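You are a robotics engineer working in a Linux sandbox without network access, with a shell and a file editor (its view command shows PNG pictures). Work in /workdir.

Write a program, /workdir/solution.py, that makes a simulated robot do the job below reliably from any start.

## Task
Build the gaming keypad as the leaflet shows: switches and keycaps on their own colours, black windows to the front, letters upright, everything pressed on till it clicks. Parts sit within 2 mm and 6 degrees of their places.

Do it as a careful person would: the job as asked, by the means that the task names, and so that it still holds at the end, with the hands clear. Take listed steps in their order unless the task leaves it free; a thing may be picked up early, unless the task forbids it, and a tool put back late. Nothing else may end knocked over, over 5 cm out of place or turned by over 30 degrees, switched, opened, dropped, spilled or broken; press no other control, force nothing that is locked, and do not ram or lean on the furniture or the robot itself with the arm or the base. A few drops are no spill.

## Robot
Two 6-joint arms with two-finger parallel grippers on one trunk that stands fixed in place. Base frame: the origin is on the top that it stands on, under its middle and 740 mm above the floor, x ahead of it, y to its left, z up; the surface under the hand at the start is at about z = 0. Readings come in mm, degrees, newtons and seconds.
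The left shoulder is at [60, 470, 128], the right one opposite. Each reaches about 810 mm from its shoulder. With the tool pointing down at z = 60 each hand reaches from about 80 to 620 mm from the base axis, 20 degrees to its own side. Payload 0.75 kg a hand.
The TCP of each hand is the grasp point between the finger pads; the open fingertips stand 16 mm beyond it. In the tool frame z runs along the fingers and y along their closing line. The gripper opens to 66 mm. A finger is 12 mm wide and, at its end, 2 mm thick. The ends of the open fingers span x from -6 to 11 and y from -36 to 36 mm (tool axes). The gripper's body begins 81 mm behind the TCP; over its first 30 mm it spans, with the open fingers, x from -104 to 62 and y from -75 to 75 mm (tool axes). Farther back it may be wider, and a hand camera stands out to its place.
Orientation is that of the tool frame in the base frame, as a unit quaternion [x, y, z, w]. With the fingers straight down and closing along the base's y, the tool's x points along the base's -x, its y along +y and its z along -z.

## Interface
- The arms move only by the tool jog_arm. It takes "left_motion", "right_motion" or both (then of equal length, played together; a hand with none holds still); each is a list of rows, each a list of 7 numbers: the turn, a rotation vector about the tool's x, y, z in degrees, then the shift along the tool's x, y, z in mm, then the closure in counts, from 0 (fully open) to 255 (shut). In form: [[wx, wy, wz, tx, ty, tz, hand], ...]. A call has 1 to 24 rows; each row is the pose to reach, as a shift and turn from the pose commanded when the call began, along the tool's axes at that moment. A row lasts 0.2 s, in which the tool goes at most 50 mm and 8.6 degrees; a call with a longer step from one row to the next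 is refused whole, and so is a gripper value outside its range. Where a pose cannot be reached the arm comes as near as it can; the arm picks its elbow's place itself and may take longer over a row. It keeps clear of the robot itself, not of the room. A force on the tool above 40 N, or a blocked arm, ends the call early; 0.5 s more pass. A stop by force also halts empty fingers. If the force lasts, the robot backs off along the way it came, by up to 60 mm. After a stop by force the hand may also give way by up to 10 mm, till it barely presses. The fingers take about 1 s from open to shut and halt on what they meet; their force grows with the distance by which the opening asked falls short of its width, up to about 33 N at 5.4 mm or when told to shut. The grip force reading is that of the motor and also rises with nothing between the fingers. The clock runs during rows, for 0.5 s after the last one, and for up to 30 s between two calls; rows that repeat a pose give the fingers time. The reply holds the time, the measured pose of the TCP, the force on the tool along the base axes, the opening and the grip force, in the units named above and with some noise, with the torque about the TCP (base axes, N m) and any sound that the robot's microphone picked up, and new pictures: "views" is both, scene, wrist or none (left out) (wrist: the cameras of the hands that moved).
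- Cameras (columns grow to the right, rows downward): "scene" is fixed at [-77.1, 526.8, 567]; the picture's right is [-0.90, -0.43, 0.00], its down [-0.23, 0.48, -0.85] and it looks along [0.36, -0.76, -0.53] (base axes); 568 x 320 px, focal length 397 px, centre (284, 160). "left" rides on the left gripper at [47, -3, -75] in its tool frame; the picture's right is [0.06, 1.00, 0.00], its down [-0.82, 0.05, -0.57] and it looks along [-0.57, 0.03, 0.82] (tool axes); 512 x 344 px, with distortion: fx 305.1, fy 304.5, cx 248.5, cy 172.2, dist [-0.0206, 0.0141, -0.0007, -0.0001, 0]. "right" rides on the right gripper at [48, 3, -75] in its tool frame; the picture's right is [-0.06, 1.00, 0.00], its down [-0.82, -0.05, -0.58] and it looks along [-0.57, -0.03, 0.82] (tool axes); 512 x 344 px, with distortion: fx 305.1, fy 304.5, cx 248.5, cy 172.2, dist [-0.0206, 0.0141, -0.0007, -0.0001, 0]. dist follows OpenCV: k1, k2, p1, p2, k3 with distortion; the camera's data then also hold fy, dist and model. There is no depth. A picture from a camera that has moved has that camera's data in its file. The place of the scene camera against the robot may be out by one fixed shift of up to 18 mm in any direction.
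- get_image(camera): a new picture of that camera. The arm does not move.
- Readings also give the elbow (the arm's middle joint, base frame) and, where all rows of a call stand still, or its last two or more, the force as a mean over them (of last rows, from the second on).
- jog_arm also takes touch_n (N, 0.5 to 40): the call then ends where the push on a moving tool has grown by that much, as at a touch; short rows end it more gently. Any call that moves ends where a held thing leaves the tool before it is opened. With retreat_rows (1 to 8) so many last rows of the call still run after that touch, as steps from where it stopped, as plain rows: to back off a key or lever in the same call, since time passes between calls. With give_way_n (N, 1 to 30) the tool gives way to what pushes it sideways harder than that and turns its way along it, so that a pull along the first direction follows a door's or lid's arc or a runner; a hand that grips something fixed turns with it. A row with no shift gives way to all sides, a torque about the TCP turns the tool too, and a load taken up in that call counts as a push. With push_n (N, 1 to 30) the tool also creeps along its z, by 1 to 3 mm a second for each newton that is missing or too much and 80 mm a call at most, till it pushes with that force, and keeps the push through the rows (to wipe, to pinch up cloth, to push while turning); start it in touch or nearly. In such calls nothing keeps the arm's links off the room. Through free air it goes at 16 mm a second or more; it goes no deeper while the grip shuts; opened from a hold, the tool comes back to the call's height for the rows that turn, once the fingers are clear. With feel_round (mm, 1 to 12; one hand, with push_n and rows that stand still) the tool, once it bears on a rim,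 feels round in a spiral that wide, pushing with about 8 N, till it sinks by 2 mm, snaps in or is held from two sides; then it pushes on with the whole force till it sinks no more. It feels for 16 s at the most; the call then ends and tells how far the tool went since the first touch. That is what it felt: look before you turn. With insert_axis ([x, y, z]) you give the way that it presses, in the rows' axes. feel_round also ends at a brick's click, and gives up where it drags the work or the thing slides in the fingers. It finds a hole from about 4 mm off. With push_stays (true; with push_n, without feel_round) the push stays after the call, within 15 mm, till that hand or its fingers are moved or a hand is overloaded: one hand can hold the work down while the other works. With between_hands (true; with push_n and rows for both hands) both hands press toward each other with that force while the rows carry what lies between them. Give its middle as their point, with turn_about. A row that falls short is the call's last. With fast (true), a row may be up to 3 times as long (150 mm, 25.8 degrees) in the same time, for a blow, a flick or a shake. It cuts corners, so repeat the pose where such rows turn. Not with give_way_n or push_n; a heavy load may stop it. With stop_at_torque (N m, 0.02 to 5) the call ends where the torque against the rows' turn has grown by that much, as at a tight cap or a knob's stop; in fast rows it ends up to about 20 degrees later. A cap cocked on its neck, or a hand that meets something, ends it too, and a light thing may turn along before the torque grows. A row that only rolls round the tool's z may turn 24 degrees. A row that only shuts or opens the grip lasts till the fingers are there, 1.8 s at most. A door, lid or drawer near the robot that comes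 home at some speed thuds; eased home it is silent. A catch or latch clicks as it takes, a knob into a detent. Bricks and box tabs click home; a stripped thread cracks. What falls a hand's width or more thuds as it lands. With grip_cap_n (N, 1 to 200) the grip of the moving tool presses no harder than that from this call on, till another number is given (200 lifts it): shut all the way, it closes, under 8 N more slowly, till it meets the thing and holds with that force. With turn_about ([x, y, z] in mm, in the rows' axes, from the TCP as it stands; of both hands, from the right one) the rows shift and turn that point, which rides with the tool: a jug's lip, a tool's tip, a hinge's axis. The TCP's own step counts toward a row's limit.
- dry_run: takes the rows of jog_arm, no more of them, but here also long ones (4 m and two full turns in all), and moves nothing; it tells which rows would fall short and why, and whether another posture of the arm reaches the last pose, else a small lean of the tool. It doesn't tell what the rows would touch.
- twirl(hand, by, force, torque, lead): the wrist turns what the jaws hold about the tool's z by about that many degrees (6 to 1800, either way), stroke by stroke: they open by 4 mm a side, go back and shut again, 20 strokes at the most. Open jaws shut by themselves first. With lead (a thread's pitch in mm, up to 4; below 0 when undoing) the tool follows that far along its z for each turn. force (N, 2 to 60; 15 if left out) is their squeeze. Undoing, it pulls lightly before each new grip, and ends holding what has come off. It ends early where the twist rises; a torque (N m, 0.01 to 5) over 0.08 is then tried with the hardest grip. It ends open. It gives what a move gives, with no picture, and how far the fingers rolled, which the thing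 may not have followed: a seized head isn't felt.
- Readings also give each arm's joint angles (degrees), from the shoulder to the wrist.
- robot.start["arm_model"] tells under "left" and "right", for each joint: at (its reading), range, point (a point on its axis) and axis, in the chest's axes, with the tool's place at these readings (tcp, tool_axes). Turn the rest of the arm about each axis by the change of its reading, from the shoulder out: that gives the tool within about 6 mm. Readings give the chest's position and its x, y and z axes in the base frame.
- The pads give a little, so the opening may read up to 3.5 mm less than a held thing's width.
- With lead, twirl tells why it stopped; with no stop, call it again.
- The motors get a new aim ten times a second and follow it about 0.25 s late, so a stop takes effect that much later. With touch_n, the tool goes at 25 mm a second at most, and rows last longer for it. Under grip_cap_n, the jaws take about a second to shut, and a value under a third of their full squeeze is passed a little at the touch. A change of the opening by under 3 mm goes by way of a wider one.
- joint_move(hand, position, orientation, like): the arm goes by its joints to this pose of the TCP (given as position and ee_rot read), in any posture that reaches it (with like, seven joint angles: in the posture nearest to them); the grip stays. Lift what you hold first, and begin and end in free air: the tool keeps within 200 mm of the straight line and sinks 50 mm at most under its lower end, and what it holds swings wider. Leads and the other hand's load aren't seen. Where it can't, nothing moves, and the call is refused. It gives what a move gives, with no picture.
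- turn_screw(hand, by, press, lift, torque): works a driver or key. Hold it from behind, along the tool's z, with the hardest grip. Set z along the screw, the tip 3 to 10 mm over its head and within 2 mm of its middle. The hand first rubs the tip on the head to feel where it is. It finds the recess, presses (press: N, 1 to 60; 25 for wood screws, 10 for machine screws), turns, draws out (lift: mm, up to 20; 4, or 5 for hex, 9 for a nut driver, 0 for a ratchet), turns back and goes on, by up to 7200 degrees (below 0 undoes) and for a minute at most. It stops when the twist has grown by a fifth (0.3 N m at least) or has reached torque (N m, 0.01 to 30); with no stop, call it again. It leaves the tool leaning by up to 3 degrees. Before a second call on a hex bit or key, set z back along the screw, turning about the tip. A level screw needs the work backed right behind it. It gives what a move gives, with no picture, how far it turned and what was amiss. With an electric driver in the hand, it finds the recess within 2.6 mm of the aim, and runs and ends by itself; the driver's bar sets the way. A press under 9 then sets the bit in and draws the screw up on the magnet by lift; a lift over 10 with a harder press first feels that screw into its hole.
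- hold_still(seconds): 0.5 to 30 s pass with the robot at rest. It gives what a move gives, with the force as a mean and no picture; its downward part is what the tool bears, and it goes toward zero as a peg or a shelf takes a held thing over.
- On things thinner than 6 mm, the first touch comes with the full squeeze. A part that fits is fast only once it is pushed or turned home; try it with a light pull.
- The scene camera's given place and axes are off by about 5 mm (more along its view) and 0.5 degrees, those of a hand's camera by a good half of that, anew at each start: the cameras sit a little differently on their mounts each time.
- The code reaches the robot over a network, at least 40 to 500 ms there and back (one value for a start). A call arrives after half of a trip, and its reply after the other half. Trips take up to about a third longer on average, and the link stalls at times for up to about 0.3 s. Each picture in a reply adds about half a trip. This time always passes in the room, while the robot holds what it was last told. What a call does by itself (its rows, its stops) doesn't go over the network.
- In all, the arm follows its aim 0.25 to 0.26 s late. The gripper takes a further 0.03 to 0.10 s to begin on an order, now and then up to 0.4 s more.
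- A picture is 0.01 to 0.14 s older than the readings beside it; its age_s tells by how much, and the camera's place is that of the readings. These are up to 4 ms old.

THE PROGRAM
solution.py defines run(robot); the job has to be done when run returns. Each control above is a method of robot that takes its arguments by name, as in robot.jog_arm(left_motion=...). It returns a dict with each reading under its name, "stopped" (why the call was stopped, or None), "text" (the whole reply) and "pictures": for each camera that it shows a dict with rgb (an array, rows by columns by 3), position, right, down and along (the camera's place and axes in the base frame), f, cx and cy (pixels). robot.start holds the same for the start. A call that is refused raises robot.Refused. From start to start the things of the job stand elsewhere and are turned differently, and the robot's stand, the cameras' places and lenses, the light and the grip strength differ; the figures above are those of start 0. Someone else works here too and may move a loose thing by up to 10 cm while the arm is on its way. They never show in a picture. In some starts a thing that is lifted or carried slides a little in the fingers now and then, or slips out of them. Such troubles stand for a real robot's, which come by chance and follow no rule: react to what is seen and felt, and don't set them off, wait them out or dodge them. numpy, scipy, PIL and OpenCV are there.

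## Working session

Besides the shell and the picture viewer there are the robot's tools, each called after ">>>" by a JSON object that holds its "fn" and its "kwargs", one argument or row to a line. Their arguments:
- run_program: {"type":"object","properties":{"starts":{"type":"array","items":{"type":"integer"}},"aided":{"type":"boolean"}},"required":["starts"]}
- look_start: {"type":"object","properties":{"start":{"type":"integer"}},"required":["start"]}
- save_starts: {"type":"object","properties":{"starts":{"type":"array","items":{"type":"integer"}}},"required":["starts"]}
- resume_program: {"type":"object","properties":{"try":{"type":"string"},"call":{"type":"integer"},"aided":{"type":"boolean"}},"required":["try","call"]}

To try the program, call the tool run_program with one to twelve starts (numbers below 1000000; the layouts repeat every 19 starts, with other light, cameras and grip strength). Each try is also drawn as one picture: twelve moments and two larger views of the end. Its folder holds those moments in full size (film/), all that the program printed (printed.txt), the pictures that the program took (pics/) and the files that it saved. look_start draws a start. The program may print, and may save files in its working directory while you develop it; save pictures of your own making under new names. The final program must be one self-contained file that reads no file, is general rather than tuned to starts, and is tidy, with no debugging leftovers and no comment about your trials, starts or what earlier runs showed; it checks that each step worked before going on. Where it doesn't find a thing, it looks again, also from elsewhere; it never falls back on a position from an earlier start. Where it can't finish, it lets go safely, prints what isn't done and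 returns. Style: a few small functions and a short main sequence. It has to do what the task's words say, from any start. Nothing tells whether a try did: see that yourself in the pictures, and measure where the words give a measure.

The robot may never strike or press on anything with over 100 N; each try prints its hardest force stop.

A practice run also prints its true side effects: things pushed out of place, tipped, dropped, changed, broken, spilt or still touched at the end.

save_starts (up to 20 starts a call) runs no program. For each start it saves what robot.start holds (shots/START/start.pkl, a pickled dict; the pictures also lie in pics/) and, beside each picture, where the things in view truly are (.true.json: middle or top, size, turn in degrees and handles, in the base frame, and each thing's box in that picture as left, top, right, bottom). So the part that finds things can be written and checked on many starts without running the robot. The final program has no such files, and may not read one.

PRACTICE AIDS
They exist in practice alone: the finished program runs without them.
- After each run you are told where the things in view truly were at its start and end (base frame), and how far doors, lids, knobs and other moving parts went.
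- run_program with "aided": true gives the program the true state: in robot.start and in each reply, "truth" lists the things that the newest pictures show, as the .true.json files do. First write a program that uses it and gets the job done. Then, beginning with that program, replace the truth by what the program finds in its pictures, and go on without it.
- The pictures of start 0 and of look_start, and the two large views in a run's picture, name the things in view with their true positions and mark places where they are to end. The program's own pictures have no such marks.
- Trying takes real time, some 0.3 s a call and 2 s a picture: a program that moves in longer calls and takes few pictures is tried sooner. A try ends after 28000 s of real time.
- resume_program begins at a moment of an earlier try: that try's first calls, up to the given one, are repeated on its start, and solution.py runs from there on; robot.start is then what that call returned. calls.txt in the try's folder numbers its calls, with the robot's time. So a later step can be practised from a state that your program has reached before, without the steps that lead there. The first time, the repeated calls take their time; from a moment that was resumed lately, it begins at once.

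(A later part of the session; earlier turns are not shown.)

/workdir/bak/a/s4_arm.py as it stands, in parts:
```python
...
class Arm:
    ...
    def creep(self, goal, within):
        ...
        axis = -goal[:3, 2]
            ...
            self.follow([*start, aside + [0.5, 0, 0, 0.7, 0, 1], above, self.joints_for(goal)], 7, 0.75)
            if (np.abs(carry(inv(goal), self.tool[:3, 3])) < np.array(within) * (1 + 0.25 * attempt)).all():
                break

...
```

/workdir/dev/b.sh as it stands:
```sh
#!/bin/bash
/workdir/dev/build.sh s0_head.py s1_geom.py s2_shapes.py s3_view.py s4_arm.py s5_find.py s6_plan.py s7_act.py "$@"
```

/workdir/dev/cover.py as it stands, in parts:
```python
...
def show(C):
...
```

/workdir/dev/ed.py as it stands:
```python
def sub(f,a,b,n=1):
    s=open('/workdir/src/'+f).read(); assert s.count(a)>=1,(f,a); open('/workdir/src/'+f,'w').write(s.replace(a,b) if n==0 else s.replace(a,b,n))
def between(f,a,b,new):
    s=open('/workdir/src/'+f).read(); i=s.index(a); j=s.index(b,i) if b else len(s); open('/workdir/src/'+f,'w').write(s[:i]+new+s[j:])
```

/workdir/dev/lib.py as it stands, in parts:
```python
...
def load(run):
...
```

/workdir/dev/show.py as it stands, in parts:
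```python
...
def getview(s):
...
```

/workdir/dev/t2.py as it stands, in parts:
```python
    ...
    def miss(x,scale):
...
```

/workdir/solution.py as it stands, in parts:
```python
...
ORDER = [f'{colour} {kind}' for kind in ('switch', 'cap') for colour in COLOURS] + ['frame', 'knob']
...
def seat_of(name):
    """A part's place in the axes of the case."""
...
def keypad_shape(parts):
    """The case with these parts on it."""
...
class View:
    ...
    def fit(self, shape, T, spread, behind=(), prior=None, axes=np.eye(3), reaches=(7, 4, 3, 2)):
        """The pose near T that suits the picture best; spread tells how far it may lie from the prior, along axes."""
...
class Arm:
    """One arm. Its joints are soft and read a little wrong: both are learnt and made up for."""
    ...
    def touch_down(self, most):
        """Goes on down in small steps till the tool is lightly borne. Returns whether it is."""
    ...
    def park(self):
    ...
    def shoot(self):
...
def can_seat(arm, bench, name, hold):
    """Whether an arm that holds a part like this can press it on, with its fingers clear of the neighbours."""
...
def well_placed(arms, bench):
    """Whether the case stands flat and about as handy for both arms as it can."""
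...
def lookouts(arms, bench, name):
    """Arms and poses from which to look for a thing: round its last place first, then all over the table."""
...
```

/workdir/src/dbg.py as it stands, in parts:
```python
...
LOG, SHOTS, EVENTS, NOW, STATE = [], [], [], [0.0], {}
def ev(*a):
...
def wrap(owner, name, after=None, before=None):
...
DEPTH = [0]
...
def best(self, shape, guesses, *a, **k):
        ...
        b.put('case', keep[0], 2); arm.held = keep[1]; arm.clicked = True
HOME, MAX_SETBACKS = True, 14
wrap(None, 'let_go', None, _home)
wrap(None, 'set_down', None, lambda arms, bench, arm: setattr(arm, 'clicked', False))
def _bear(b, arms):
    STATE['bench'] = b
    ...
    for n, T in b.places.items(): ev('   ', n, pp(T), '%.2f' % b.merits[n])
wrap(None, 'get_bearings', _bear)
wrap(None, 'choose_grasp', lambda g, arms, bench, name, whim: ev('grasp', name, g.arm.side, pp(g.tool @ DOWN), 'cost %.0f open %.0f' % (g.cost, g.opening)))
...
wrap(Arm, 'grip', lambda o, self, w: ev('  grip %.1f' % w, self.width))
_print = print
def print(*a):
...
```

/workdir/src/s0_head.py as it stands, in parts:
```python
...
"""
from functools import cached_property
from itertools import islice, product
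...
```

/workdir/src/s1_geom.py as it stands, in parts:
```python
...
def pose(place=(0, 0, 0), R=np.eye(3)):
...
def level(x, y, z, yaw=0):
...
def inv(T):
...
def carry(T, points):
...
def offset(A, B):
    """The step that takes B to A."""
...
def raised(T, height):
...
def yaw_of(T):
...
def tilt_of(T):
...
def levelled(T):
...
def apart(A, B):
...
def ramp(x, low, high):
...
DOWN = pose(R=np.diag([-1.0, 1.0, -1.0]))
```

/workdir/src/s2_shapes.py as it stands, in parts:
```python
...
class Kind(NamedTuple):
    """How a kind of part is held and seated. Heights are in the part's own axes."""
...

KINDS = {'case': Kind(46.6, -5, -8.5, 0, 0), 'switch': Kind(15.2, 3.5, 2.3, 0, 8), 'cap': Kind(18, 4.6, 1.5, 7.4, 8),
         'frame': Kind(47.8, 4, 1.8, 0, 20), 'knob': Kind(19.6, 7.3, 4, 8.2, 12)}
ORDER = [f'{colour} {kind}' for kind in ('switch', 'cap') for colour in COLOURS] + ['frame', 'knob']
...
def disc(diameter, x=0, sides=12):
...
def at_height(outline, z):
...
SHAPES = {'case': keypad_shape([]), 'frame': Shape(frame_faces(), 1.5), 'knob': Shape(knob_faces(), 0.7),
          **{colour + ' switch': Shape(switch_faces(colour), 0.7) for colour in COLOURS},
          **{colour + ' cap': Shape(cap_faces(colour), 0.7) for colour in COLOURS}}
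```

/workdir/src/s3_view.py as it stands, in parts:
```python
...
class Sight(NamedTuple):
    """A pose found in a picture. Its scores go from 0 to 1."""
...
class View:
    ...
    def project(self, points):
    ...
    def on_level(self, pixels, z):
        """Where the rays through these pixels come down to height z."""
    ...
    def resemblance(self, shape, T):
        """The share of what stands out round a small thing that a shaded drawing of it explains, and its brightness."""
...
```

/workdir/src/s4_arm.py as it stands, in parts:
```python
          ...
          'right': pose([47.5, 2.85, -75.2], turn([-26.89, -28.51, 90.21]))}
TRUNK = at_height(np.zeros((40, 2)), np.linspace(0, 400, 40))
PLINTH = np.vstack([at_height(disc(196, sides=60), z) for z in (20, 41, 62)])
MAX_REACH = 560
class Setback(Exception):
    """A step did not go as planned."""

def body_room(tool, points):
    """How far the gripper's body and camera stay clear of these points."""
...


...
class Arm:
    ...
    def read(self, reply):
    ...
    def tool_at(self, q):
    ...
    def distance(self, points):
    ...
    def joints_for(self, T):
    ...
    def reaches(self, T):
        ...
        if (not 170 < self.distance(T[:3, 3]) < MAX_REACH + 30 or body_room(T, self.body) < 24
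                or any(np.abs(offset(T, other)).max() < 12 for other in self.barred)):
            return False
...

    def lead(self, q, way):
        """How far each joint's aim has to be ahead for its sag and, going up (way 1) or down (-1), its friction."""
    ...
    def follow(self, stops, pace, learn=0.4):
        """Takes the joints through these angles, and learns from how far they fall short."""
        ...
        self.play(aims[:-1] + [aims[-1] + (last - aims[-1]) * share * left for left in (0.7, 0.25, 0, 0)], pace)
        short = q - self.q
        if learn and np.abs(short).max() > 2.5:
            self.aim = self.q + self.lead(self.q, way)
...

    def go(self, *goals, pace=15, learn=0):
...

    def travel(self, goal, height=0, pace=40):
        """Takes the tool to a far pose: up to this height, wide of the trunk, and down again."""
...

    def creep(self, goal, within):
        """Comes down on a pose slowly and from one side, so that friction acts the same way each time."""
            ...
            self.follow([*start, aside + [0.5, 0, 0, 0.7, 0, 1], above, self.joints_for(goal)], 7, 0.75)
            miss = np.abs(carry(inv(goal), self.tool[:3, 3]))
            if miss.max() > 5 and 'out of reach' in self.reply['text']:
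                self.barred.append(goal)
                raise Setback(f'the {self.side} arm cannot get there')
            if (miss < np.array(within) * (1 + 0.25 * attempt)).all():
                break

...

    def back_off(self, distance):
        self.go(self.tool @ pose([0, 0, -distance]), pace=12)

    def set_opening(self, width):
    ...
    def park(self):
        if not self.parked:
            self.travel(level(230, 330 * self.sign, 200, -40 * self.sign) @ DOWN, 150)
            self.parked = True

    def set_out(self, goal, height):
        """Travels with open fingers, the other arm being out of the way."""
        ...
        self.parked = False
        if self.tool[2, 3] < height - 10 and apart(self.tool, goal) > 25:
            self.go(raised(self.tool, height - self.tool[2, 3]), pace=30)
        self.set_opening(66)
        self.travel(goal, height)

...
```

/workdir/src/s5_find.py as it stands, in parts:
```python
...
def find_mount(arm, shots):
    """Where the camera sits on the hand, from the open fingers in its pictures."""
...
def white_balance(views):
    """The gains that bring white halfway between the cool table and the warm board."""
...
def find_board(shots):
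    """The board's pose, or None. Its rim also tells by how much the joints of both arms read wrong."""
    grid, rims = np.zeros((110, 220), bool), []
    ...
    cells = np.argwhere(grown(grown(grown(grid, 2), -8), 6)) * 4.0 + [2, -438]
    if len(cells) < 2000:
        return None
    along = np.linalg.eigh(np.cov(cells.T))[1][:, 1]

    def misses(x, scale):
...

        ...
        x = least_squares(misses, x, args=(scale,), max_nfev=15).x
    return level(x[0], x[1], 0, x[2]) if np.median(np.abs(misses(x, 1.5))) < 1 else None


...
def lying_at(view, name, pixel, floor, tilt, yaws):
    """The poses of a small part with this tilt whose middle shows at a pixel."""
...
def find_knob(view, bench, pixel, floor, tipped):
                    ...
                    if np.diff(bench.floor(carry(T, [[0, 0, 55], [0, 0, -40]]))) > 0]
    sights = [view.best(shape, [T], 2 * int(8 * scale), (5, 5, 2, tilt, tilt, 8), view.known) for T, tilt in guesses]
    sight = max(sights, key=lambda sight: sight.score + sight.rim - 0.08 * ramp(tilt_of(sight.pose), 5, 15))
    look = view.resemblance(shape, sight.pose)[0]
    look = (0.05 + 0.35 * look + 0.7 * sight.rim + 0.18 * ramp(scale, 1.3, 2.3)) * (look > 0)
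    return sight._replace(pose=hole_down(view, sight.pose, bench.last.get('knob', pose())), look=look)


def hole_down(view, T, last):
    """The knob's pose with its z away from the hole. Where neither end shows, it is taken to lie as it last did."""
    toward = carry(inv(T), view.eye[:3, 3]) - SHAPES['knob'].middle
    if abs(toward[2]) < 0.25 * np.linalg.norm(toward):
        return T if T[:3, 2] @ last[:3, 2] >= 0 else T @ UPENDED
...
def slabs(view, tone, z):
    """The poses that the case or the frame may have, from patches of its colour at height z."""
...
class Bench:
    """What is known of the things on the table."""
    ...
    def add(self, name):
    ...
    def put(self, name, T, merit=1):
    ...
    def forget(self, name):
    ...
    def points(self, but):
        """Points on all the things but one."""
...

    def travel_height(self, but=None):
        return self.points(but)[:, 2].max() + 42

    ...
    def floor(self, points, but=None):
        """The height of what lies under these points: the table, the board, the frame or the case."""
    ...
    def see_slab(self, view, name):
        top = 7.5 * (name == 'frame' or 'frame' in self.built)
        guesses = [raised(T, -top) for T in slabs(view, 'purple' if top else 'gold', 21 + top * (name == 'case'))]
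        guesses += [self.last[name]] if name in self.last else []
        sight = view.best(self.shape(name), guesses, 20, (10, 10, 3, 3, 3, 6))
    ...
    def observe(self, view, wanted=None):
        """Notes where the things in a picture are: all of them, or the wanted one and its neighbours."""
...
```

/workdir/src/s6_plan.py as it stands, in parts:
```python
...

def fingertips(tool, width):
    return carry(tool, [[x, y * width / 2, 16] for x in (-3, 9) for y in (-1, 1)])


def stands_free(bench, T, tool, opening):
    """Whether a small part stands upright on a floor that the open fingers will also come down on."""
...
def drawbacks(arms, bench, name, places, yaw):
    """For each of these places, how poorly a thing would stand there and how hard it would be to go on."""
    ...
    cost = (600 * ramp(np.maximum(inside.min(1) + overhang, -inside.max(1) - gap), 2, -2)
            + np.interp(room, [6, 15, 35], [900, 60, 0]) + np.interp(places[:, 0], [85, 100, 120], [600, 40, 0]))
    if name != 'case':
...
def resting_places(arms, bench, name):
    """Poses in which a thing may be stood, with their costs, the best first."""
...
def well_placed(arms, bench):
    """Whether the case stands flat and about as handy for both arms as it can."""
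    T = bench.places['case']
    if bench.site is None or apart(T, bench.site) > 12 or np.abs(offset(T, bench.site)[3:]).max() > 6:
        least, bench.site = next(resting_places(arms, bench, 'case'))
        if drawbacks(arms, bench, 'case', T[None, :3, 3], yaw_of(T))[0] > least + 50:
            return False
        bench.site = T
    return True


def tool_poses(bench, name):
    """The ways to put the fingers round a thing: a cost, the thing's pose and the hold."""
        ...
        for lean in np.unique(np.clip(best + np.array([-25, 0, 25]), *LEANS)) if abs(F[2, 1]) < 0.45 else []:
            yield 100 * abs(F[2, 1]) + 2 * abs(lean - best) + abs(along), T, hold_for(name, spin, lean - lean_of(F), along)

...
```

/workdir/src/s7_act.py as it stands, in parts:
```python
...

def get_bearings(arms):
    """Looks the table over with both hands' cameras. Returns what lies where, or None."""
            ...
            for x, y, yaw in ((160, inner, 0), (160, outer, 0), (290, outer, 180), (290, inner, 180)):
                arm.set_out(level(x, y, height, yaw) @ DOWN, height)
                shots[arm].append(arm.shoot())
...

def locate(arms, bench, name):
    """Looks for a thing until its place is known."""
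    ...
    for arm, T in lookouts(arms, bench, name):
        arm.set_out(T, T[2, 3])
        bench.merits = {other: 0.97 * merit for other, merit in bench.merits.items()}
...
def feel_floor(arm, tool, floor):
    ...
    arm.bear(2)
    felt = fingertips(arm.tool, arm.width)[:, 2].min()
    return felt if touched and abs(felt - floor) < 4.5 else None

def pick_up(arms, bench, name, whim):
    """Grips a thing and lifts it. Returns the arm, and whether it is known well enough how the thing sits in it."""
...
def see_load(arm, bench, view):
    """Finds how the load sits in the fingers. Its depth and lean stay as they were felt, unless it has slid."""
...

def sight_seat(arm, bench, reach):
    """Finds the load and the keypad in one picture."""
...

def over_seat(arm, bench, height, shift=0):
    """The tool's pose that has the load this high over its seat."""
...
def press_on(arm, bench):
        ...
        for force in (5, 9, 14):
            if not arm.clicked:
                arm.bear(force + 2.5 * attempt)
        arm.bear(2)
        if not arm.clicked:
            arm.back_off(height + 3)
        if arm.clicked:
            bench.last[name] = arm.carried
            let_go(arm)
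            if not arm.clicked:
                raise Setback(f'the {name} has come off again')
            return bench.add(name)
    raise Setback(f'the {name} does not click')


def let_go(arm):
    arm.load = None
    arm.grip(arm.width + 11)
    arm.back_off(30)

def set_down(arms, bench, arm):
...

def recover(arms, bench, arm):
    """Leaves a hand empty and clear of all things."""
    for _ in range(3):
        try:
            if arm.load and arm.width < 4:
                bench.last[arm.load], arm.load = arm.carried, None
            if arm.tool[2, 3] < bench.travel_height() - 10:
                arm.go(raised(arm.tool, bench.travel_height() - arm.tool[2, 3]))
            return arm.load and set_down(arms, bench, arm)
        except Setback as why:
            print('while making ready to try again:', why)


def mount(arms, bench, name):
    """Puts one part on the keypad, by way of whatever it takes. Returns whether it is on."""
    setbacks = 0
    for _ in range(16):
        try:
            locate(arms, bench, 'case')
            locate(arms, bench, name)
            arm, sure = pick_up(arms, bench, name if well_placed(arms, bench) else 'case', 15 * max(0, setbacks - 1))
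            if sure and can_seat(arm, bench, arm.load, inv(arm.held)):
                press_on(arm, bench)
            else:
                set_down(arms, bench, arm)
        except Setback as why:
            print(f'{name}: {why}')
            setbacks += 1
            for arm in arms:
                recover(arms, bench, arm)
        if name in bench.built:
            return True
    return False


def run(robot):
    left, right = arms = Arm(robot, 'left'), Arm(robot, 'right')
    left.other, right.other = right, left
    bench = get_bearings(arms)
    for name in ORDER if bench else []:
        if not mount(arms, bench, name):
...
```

```bash
cd /workdir; mkdir -p bak/b; cp src/* bak/b/; cat > /tmp/e.py <<'EOF'
exec(open('/workdir/dev/ed.py').read())
sub('s2_shapes.py',"Kind(15.2, 3.5, 2.3, 0, 8), 'cap': Kind(18, 4.6, 1.5, 7.4, 8),","Kind(15.2, 3.5, 1.7, 0, 8), 'cap': Kind(18, 4.6, 1, 7.4, 8),")
sub('s2_shapes.py',"Kind(19.6, 7.3, 4, 8.2, 12)","Kind(19.6, 7.3, 3.5, 8.2, 12)")
sub('s4_arm.py',"TRUNK = at_height(np.zeros((40, 2)), np.linspace(0, 400, 40))\n",
"""TRUNK = np.vstack([at_height(np.zeros((40, 2)), np.linspace(0, 400, 40)), at_height(disc(60), 25), at_height(disc(36), 62)])
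""")
sub('s6_plan.py','''def fingertips(tool, width):
    return carry(tool, [[x, y * width / 2, 16] for x in (-3, 9) for y in (-1, 1)])


''','')
sub('s4_arm.py','def body_room(','''def fingertips(tool, width):
    return carry(tool, [[x, y * width / 2, 16] for x in (-3, 9) for y in (-1, 1)])


def body_room(''')
sub('s4_arm.py',"or any(np.abs(offset(T, other)).max() < 12 for other in self.barred)):",
 "or any((np.abs(offset(inv(other) @ T, pose())) < [12, 12, 60, 10, 10, 10]).all() for other in self.barred)):")
sub('s4_arm.py','''        short = q - self.q
''','''        short, goal = q - self.q, self.tool_at(q)
        if 'out of reach' in self.reply['text'] and np.linalg.norm(offset(goal, self.tool)[:3]) > 5:
            self.aim = self.q + self.lead(self.q, 0)
            self.barred.append(goal)
            raise Setback(f'the {self.side} arm cannot get there')
''')
between('s4_arm.py','    def travel(','    def creep(','''    def lowest(self, q):
        """How far down the fingers and their load come at these joint angles."""
        tool = self.tool_at(q)
        corners = carry(tool @ self.held, SHAPES[self.load].corners) if self.load else tool[:3, 3]
        return np.vstack([corners, fingertips(tool, self.width)])[:, 2].min()

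    def travel(self, goal, height, pace=40):
        """Takes the tool to a far pose: up till all of it clears this height, wide of the trunk, and down again."""
        ends = [self.tool, goal]
        if apart(*ends) < 25 and np.abs(offset(*ends)[3:]).max() < 20:
            return self.follow([self.joints_for(goal)], min(pace, 20))
        rises = np.array([max(0, height + 22 - T[2, 3]) for T in ends])
        swings = [max(0, 150 - T[0, 3]) * (abs(T[1, 3]) < 170) / self.distance(T[:3, 3]) for T in ends]
        for _ in range(3):
            first, last = (self.joints_for(raised(T, rise)) for T, rise in zip(ends, rises))
            stops = [first, *(q - np.degrees([swing, 0, 0, 0, 0, 0]) for q, swing in zip((first, last), swings)), last]
            rises = rises + max(0, height - min(map(self.lowest, np.vstack(np.linspace(stops[:-1], stops[1:], 9)))))
        stops.append(self.joints_for(goal))
        self.follow([q for q, last in zip(stops, [self.q, *stops]) if np.abs(q - last).max() > 0.01], pace)

''')
sub('s4_arm.py','''            miss = np.abs(carry(inv(goal), self.tool[:3, 3]))
            if miss.max() > 5 and 'out of reach' in self.reply['text']:
                self.barred.append(goal)
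                raise Setback(f'the {self.side} arm cannot get there')
            if (miss < np.array(within) * (1 + 0.25 * attempt)).all():
''','''            if (np.abs(carry(inv(goal), self.tool[:3, 3])) < np.array(within) * (1 + 0.25 * attempt)).all():
''')
sub('s4_arm.py',"-40 * self.sign) @ DOWN, 150)","-40 * self.sign) @ DOWN, 130)")
sub('s4_arm.py','''        if self.tool[2, 3] < height - 10 and apart(self.tool, goal) > 25:
            self.go(raised(self.tool, height - self.tool[2, 3]), pace=30)
        self.set_opening(66)
''','''        if apart(self.tool, goal) > 25:
            self.rise(height)
        self.set_opening(66)
''')
sub('s4_arm.py','''    def back_off(''','''    def rise(self, height):
        """Goes straight up till the fingers and their load clear this height."""
        if self.lowest(self.q) < height - 5:
            self.go(raised(self.tool, height + 5 - self.lowest(self.q)), pace=25)

    def back_off(''')
sub('s5_find.py',"return self.points(but)[:, 2].max() + 42","return self.points(None)[:, 2].max() + 20")
sub('s5_find.py',"def travel_height(self, but=None):","def travel_height(self):")
sub('s7_act.py',"arm.set_out(level(x, y, height, yaw) @ DOWN, height)","arm.set_out(level(x, y, height, yaw) @ DOWN, 130)")
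sub('s7_act.py',"arm.set_out(T, T[2, 3])","arm.set_out(T, 85)")
sub('s6_plan.py',"np.interp(places[:, 0], [85, 100, 120], [600, 40, 0]))","np.interp(places[:, 0], [104, 108, 120], [600, 30, 0]))")
between('s6_plan.py',"    T = bench.places['case']\n    if bench.site is None","def tool_poses",'''    T = bench.places['case']
    if bench.site is None or apart(T, bench.site) > 6 or np.abs(offset(T, bench.site)[3:]).max() > 4:
        least, bench.site = next(resting_places(arms, bench, 'case'))
        if tilt_of(T) > 5 or drawbacks(arms, bench, 'case', T[None, :3, 3], yaw_of(T))[0] > least + 50:
            return False
        bench.site = level(*T[:2, 3], bench.floor(T[:3, 3], 'case') - bench.keypad.corners[:, 2].min(), yaw_of(T))
    return True


''')
sub('s6_plan.py',"yield 100 * abs(F[2, 1]) + 2 * abs(lean - best) + abs(along), T,","cost = 100 * abs(F[2, 1]) + 2 * abs(lean - best) + max(lean, 0) + abs(along)\n            yield cost, T,")
sub('s7_act.py',"felt = fingertips(arm.tool, arm.width)[:, 2].min()\n    return felt if","felt = arm.lowest(arm.q) + 0.7\n    return felt if")
EOF
python3 /tmp/e.py; OMP_NUM_THREADS=1 python3 dev/p1.py 11 10 0 2; grep -n "knob" runs/020_start124/events.txt | sed -n 1,60p | cut -c1-130
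```

```text
11 (case l-8 [150 80 22 y90 t0]) l-12 l-11 l-12 l-13 l-13 l-5 l-14 r7 r41 l6 l-16 ? 4s
10 (case l-11 [120 -10 16 y-92 t0]) l-10 l-13 l-14 (blue switch l117 [290 180 10 y-92 t0]) l-1 l2 r-0 r-12 r-14 r-3 r-16 l-12 (knob r497 [310 -65 13 y-92 t43]) r4 7s
0 (case r-9 [220 -40 22 y-91 t0]) l-3 l-10 l-9 l-5 l1 r-9 r-10 r-11 r-10 r-13 r-11 r-15 8s
2 ? ? (case l-10 [120 -10 16 y-90 t0]) l-7 l-10 l-5 r3 r-13 r-13 r-15 r-16 l-13 r29 6s
536: 839.4     find_knob knob [372.9 -61.0 20.2 y-80.0 t179.1] trust 0.80 score 0.57
582: 924.0 ===== knob
586: 940.3     find_knob knob [380.3 -66.1 8.5 y92.9 t89.0] trust 0.99 score 0.74
587: 940.3 grasp knob right [364.2 -69.4 17.8 y178.7 t33.2] cost 160 open 32
589: 956.5     find_knob knob [381.4 -66.5 13.7 y86.1 t93.0] trust 0.80 score 0.64
590: 956.5     find_knob knob [382.7 -59.3 8.0 y87.4 t91.5] trust 1.11 score 0.75
591: 956.5 grasp knob right [366.5 -58.5 17.3 y177.3 t30.0] cost 120 open 38
595: 968.1     fit knob [381.5 -59.2 8.4 y177.5 t91.7] 0.73/169 [-1.2  0.1  0.4  0.1 -0.2  0.3]
598: 970.1     fit knob [381.8 -56.9 7.9 y176.6 t91.7] 0.62/100 [-1.1  1.9 -0.7  0.3 -0.  -0.6]
600: 972.7 shelf knob [320.0 -87.5 9.3 y-91.5 t19.7]
605: 991.7 grasp knob right [318.9 -96.3 30.4 y-91.6 t19.9] cost -6 open 38
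607: 998.5     find_knob knob [318.5 -84.1 29.4 y174.2 t179.1] trust 1.09 score 0.76
608: 998.5     find_knob knob [318.5 -84.1 29.4 y127.3 t179.3] trust 1.10 score 0.77
609: 998.5 grasp knob right [316.8 -92.9 31.6 y-100.2 t30.0] cost 116 open 38
613:1010.0     fit knob [317.7 -83.6 26.9 y36.6 t179.3] 0.44/104 [-0.8  0.5 -2.5 -0.1  0.1 -0.3]
617:1019.2     fit knob [317.3 -82.3 27.3 y115.5 t179.0] 0.56/63 [-0.1 -1.  -0.6 -0.  -0.1  0.1]
619:1021.8 shelf knob [315.2 -83.1 19.6 y-91.2 t108.0]
623:1033.3 grasp knob right [310.2 -95.9 29.2 y-90.8 t30.0] cost 126 open 38
625:1039.5     find_knob knob [298.6 -92.3 15.8 y87.7 t89.8] trust 1.02 score 0.69
626:1039.5     find_knob knob [298.5 -92.3 15.7 y87.9 t90.7] trust 1.02 score 0.69
627:1039.5 grasp knob right [310.0 -92.7 28.2 y-2.3 t5.0] cost 170 open 38
629:1047.1     find_knob knob [307.6 -100.3 12.5 y-2.8 t92.6] trust 1.15 score 0.73
630:1047.1     find_knob knob [305.1 -100.4 19.3 y-2.1 t92.3] trust 1.11 score 0.70
631:1047.1 grasp knob right [308.4 -84.1 21.7 y87.2 t30.0] cost 126 open 38
633:1053.2     find_knob knob [307.2 -100.5 16.1 y-3.4 t92.9] trust 1.31 score 0.83
634:1053.2     find_knob knob [307.2 -100.4 16.2 y-3.6 t93.0] trust 1.30 score 0.82
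635:1053.2 grasp knob right [308.1 -84.3 25.3 y87.0 t30.0] cost 113 open 38
639:1062.5     fit knob [306.5 -98.8 15.7 y-93.5 t93.2] 0.86/163 [-0.7  1.7 -0.4 -0.3 -0.  -0.4]
643:1070.7     fit knob [306.5 -98.8 16.0 y-91.7 t93.3] 0.85/70 [ 0.1  0.  -0.   0.   0.7  1.3]
645:1073.2 shelf knob [304.9 -102.6 9.5 y-90.9 t20.7]
648:1087.0 grasp knob right [306.9 -91.8 27.6 y87.4 t20.2] cost -6 open 38
650:1094.8     find_knob knob [309.9 -105.8 30.8 y147.4 t179.8] trust 1.29 score 0.84
651:1094.8     find_knob knob [309.9 -105.8 31.1 y115.4 t179.7] trust 1.31 score 0.90
652:1094.8 grasp knob right [309.7 -112.0 35.7 y87.8 t42.0] cost 125 open 38
655:1103.3     find_knob knob [309.8 -87.7 6.0 y20.3 t90.5] trust 0.74 score 0.45
656:1103.3     find_knob knob [306.1 -111.0 24.1 y173.0 t179.8] trust 1.17 score 0.76
657:1103.3     find_knob knob [311.3 -97.4 10.6 y87.0 t90.8] trust 0.82 score 0.52
658:1103.3 grasp knob right [305.7 -117.3 28.6 y86.6 t42.0] cost 115 open 38
662:1113.2     fit knob [305.8 -107.3 22.1 y-10.6 t179.5] 0.90/153 [-0.3  3.7 -2.  -0.4 -0.  -1. ]
666:1118.5     fit knob [307.1 -106.0 21.9 y92.8 t179.3] 0.89/78 [ 0.1 -0.1 -0.1 -0.  -0.4  0.4]
668:1121.1 shelf knob [305.1 -103.1 19.6 y-91.0 t108.2]
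671:1134.6 grasp knob right [301.0 -117.2 32.5 y89.1 t42.0] cost 125 open 38
674:1141.5     find_knob knob [297.1 -98.9 15.2 y-0.7 t87.2] trust 1.18 score 0.79
675:1141.5     find_knob knob [297.1 -109.9 8.8 y0.3 t0.8] trust 0.87 score 0.43
676:1141.5     find_knob knob [297.1 -98.9 15.2 y-0.7 t87.2] trust 1.19 score 0.80
677:1141.5 grasp knob right [297.0 -112.5 27.0 y89.2 t42.0] cost 113 open 38
681:1147.3     fit knob [297.2 -99.2 15.9 y-91.2 t86.7] 0.76/199 [ 0.1 -0.2  0.7 -0.5 -0.  -0.5]
684:1149.4     fit knob [298.0 -98.6 16.1 y-90.9 t87.2] 0.85/132 [ 0.1 -1.  -0.9 -0.  -0.2  0.2]
686:1152.0 shelf knob [300.0 -98.1 8.5 y-91.5 t14.9]
689:1165.1 grasp knob right [298.3 -98.3 28.9 y88.0 t14.9] cost -9 open 38
691:1171.3     find_knob knob [296.4 -100.3 7.7 y1.9 t1.6] trust 1.20 score 0.67
692:1171.3     find_knob knob [296.5 -100.2 7.5 y-0.2 t1.5] trust 1.20 score 0.68
693:1171.3 grasp knob right [295.7 -97.3 27.5 y105.0 t0.0] cost -16 open 38
696:1175.9     find_knob knob [297.4 -100.3 9.3 y-1.0 t2.2] trust 1.08 score 0.64
697:1175.9     find_knob knob [297.4 -100.3 9.2 y-0.7 t2.2] trust 1.10 score 0.64
698:1175.9 grasp knob right [296.6 -97.4 29.2 y105.0 t0.0] cost -17 open 38
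703:1186.6     fit knob [297.1 -98.8 7.4 y-75.9 t0.0] 0.65/219 [-0.3  1.5 -0.  -0.  -0.  -0.9]
707:1192.8     fit knob [297.0 -98.7 7.0 y-75.7 t0.0] 0.61/140 [ 0.   0.2 -0.  -0.  -0.   0.3]
710:1198.9     fit knob [120.7 -57.8 60.7 y-91.9 t1.2] 0.54/132 [ 0.  -0.1  0.  -0.  -0.   0.1]
716:1213.4     fit knob [123.4 -52.5 35.8 y-91.0 t0.5] 0.55/138 [ 0.1 -0.4  0.   0.   0.  -0.1]
```

```bash
cd /workdir; cat > /tmp/t.py <<'EOF'
exec(open('/workdir/dev/show.py').read().split("if __name__")[0])
D=load('20:124')
def pp(T): return '[%.1f %.1f %.1f] z%s' % (*T[:3, 3], T[:3,2])
for k in (91,92,98,99,100):
    s=D['shots'][k]; v=getview(s); b=s['bench']; B=Bench(b['board']); B.places=b['places']; B.last=b['last']
    f=max([Sight(*t) for n,t in s['fits'] if n=='knob'],key=lambda f:f.trust)
    shape=SHAPES['knob']; pixel=v.project(carry(f.pose,shape.middle)); floor=float(B.floor(carry(f.pose,shape.middle)))
    scale=v.scale(v.on_level(pixel,floor))
    print(k,'last',pp(b['last']['knob']) if 'knob' in b['last'] else '')
    sights=[v.best(shape,[T],2*int(8*scale),(5,5,2,1,1,8)) for T in lying_at(v,'knob',pixel,floor,90,range(0,180,15))+lying_at(v,'knob',pixel,floor,0,[0])]
    for x in sorted(sights,key=lambda x:-x.score-x.rim)[:5]: print('   ',pp(x.pose),'%.2f %.2f %d look %.2f'%(x.score,x.rim,x.count,v.resemblance(shape,x.pose)[0]))
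EOF
OMP_NUM_THREADS=1 python3 /tmp/t.py
```

```text
91 last 
    [368.0 -66.5 8.2] z[ 1.   -0.04  0.01] 0.88 0.79 101 look 0.00
    [377.3 -60.2 8.6] z[-0.08 -1.    0.01] 0.80 0.67 85 look 0.00
    [366.9 -65.7 8.0] z[ 0.98 -0.17 -0.02] 0.63 0.58 101 look 0.00
    [366.7 -68.4 7.4] z[0.98 0.2  0.01] 0.66 0.45 103 look 0.00
    [373.0 -70.6 8.6] z[0.47 0.88 0.01] 0.52 0.47 121 look 0.00
92 last [380.3 -66.1 8.5] z[-1.   -0.05  0.02]
    [367.8 -58.1 6.5] z[ 0.99 -0.08  0.07] 0.76 0.71 131 look 0.43
    [368.1 -58.6 7.6] z[ 1.   -0.05  0.03] 0.75 0.65 128 look 0.41
    [371.8 -54.1 15.2] z[-0.02 -1.   -0.01] 0.59 0.43 198 look 0.37
    [371.5 -67.3 11.3] z[0.13 0.99 0.01] 0.59 0.41 125 look 0.38
    [372.3 -54.5 3.0] z[-0.03 -0.    1.  ] 0.53 0.33 196 look 0.21
98 last [310.4 -80.0 21.9] z[-0.01 -0.95 -0.31]
    [303.1 -85.3 15.7] z[-0.   -1.    0.05] 0.63 0.51 200 look 0.46
    [297.7 -92.1 14.5] z[ 1.    0.07 -0.  ] 0.56 0.44 124 look 0.27
    [303.0 -99.6 16.0] z[ 0.28  0.96 -0.02] 0.52 0.43 132 look 0.37
    [303.4 -98.9 12.9] z[0.51 0.86 0.  ] 0.41 0.33 129 look 0.20
    [292.2 -98.6 12.6] z[ 0.71  0.7  -0.02] 0.42 0.31 156 look 0.08
99 last [298.6 -92.3 15.8] z[ 1.   -0.04  0.  ]
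    [308.3 -85.8 11.9] z[-0.05 -1.    0.05] 0.75 0.64 166 look 0.50
    [307.9 -94.0 3.2] z[-0.03  0.01  1.  ] 0.45 0.38 184 look 0.30
    [303.7 -84.6 15.6] z[ 0.25 -0.97 -0.01] 0.46 0.38 148 look 0.33
    [299.7 -91.6 14.2] z[1.   0.03 0.  ] 0.46 0.29 164 look 0.32
    [299.2 -95.4 15.1] z[ 0.97  0.22 -0.  ] 0.44 0.29 122 look 0.33
100 last [307.6 -100.3 12.5] z[ 0.05  1.   -0.05]
    [308.0 -85.9 15.5] z[-0.05 -1.    0.05] 0.81 0.79 170 look 0.56
    [298.5 -90.5 17.3] z[ 1.   -0.04  0.  ] 0.61 0.43 124 look 0.52
    [301.5 -91.1 12.9] z[ 0.98 -0.21 -0.02] 0.55 0.41 127 look 0.24
    [300.7 -95.7 14.1] z[0.96 0.27 0.02] 0.47 0.41 124 look 0.26
    [309.5 -94.3 3.4] z[-0.01  0.    1.  ] 0.50 0.33 179 look 0.15
```

```bash
cd /workdir; cat > /tmp/e.py <<'EOF'
exec(open('/workdir/dev/ed.py').read())
between('s5_find.py',"    sights = [view.best(shape, [T], 2 * int(8 * scale)","def hole_down",'''    sights = [view.best(shape, [T], 2 * int(8 * scale), (5, 5, 2, tilt, tilt, 8), view.known) for T, tilt in guesses]
    sights = [sight._replace(look=view.resemblance(shape, sight.pose)[0])
              for sight in sorted(sights, key=lambda sight: -sight.score - sight.rim)[:4]]
    last = bench.last.get('knob', pose())
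    sight = max(sights, key=lambda sight: sight.score + sight.rim + 0.5 * sight.look
                + 0.1 * (sight.pose[:3, 2] @ last[:3, 2]) ** 8 - 0.04 * ramp(tilt_of(sight.pose), 5, 15))
    look = (0.05 + 0.35 * sight.look + 0.7 * sight.rim + 0.18 * ramp(scale, 1.3, 2.3)) * (sight.look > 0)
    return sight._replace(pose=hole_down(view, sight.pose, last), look=look)


''')
sub('s5_find.py','''        guesses = [raised(T, -top) for T in slabs(view, 'purple' if top else 'gold', 21 + top * (name == 'case'))]
''','''        heights = [20 + top] if name == 'case' else [21, 10, 33, 44]
        guesses = [raised(T, -top) for z in heights for T in slabs(view, 'purple' if top else 'gold', z)]
''')
between('s7_act.py',"def sight_seat(","def over_seat",'''def see_keypad(view, bench, reach):
    """Finds the keypad, which stands level near where it was."""
    T = levelled(bench.places['case'])
    sight = view.best(bench.keypad, [raised(T, bench.site[2, 3] - T[2, 3])], reach, (4, 4, 2, 0.7, 0.7, 2))
    if sight.score < 0.4 or sight.count < 60:
        bench.forget('case')
        raise Setback('the case is not where it was')
    bench.put('case', sight.pose, 2)


def sight_seat(arm, bench, reach):
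    """Finds the load and the keypad in one picture."""
    view = arm.look()
    see_load(arm, bench, view)
    view.cover.insert(0, (SHAPES[arm.load], arm.carried))
    see_keypad(view, bench, reach)


''')
EOF
python3 /tmp/e.py; sed -n '/^def press_on/,$p' src/s7_act.py | head -5
```

```text
def press_on(arm, bench):
    """Presses the load on to its seat until it clicks, and lets go."""
    name = arm.load
    arm.travel(over_seat(arm, bench, kind_of(name).clear + 22), bench.travel_height(), 25)
    sight_seat(arm, bench, 30)
```

```bash
cd /workdir; cat > /tmp/e.py <<'EOF'
exec(open('/workdir/dev/ed.py').read())
sub('s0_head.py',"from functools import","from contextlib import suppress\nfrom functools import")
between('s7_act.py',"def get_bearings(","def locate(",'''def survey(arms, height):
    """Looks the table over with both hands' cameras. Returns what lies where."""
    shots = {arm: [] for arm in arms}
    for arm, (inner, outer) in zip(arms, [(90, 280), (-10, -200)]):
        for x, y, yaw in ((160, inner, 0), (160, outer, 0), (290, outer, 180), (290, inner, 180)):
            arm.set_out(level(x, y, height, yaw) @ DOWN, 130)
            shots[arm].append(arm.shoot())
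        arm.mount = find_mount(arm, shots[arm])
        arm.gains = arm.gains * white_balance([arm.view(shot) for shot in shots[arm]])
    bench = Bench(find_board(shots))
    for arm in arms:
        for shot in shots[arm]:
            bench.observe(arm.view(shot))
    return bench


def get_bearings(arms):
    for height in (190, 230, 165, 210):
        try:
            return survey(arms, height)
        except Setback as why:
            print('looking round:', why)


''')
sub('s5_find.py','"""The board\'s pose, or None. Its rim','"""The board\'s pose. Its rim')
sub('s5_find.py',"    if len(cells) < 2000:\n        return None\n","    if len(cells) < 2000:\n        raise Setback('the board is not to be seen')\n")
sub('s5_find.py',"    return level(x[0], x[1], 0, x[2]) if np.median(np.abs(misses(x, 1.5))) < 1 else None\n",
"    if np.median(np.abs(misses(x, 1.5))) > 1:\n        raise Setback('the rim of the board is unclear')\n    return level(x[0], x[1], 0, x[2])\n")
between('s7_act.py',"def see_keypad(","def over_seat",'''def see_keypad(view, bench, shape, reach):
    """Finds the keypad, which stands level near where it was."""
    T = levelled(bench.places['case'])
    return view.best(shape, [raised(T, bench.site[2, 3] - T[2, 3])], reach, (4, 4, 2, 0.7, 0.7, 2))


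def sight_seat(arm, bench, reach):
    """Finds the load and the keypad in one picture."""
    view = arm.look()
    see_load(arm, bench, view)
    view.cover.insert(0, (SHAPES[arm.load], arm.carried))
    sight = see_keypad(view, bench, bench.keypad, reach)
    if sight.score < 0.4 or sight.count < 60:
        bench.forget('case')
        raise Setback('the case is not where it was')
    bench.put('case', sight.pose, 2)


''')
sub('s7_act.py','''            if not arm.clicked:
                raise Setback(f'the {name} has come off again')
            return bench.add(name)
    raise Setback(f'the {name} does not click')
''','''            if not arm.clicked:
                raise Setback(f'the {name} has come off again')
            return
    raise Setback(f'the {name} does not click')


def confirm(arms, bench, arm, name):
    """Counts a part as built once a picture shows it on its seat: from where the hand is, or from elsewhere."""
    keypad = keypad_shape([*bench.built, name])
    for arm, T in [(arm, None), *islice(lookouts(arms, bench, name), 3)]:
        if T is not None:
            arm.set_out(T, 85)
        view = arm.look()
        seat = see_keypad(view, bench, keypad, 20).pose @ seat_of(name)
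        if view.fit(SHAPES[name], seat, (0.5, 0.5, 0.5, 1, 1, 1), reaches=(3, 2)).score > 0.3:
            return bench.add(name)
    raise Setback(f'the {name} does not show on its seat')
''')
between('s7_act.py',"def recover(",None,'''def recover(arms, bench, arm):
    """Leaves a hand empty and clear of all things."""
    for _ in range(3):
        try:
            if arm.load and arm.width < 4:
                bench.last[arm.load], arm.load = arm.carried, None
            arm.rise(bench.travel_height())
            return arm.load and set_down(arms, bench, arm)
        except Setback as why:
            print('clearing the hand:', why)
    if arm.load:
        with suppress(Setback):
            arm.touch_down(150)
            let_go(arm)


def mount(arms, bench, name):
    """Puts one part on the keypad, by way of whatever it takes. Returns whether it is on."""
    setbacks = 0
    for _ in range(20):
        try:
            locate(arms, bench, 'case')
            locate(arms, bench, name)
            arm, sure = pick_up(arms, bench, name if well_placed(arms, bench) else 'case', 15 * max(0, setbacks - 1))
            if sure and can_seat(arm, bench, arm.load, inv(arm.held)):
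                press_on(arm, bench)
                confirm(arms, bench, arm, name)
                return True
            set_down(arms, bench, arm)
        except Setback as why:
            print(f'{name}: {why}')
            setbacks += 1
            for arm in arms:
                recover(arms, bench, arm)
    return False


def run(robot):
    left, right = arms = Arm(robot, 'left'), Arm(robot, 'right')
    left.other, right.other = right, left
    bench, missing = get_bearings(arms), list(ORDER)
    while bench and missing and mount(arms, bench, missing[0]):
        del missing[0]
    for arm in arms:
        with suppress(Setback):
            arm.park()
    print('not done: ' + ', '.join(missing) if missing else 'the keypad is built')
''')
sub('dbg.py',"HOME, MAX_SETBACKS = True, 14","HOME, MAX_SETBACKS = False, 14")
sub('dbg.py',"_print = print","""def _conf(o, arms, bench, arm, name):
    v = arm.view(SHOTS[-1]['shot']); DEPTH[0] += 1; T = see_keypad(v, bench, bench.keypad, 20).pose; DEPTH[0] -= 1
    k = ORDER.index(name)
    ss = [(n, v.fit(SHAPES[n], T @ seat_of(n), (0.5, 0.5, 0.5, 1, 1, 1), reaches=(3, 2))) for n in ORDER[k:k + 2]]
    ev('  confirm', *['%s %.2f/%d' % (n, s.score, s.count) for n, s in ss])
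wrap(None, 'confirm', _conf)
_print = print""")
sub('dbg.py',"wrap(None, 'get_bearings', _bear)","wrap(None, 'survey', _bear)")
sub('dbg.py',"def _bear(b, arms):","def _bear(b, arms, height):")
EOF
python3 /tmp/e.py; dev/b.sh dbg.py; python3 -c "import solution"; python3 -m pyflakes solution.py 2>&1 | head; cat dev/obs.sh
```

```text
built
python3.13: No module named pyflakes
export OMP_NUM_THREADS=1 OPENBLAS_NUM_THREADS=1; cd /workdir
python3 dev/t16.py 0 > my/o1.txt 2>&1 & python3 dev/t16.py 1 > my/o2.txt 2>&1; wait; tail -qn 5 my/o1.txt my/o2.txt; python3 dev/t17.py $1
```

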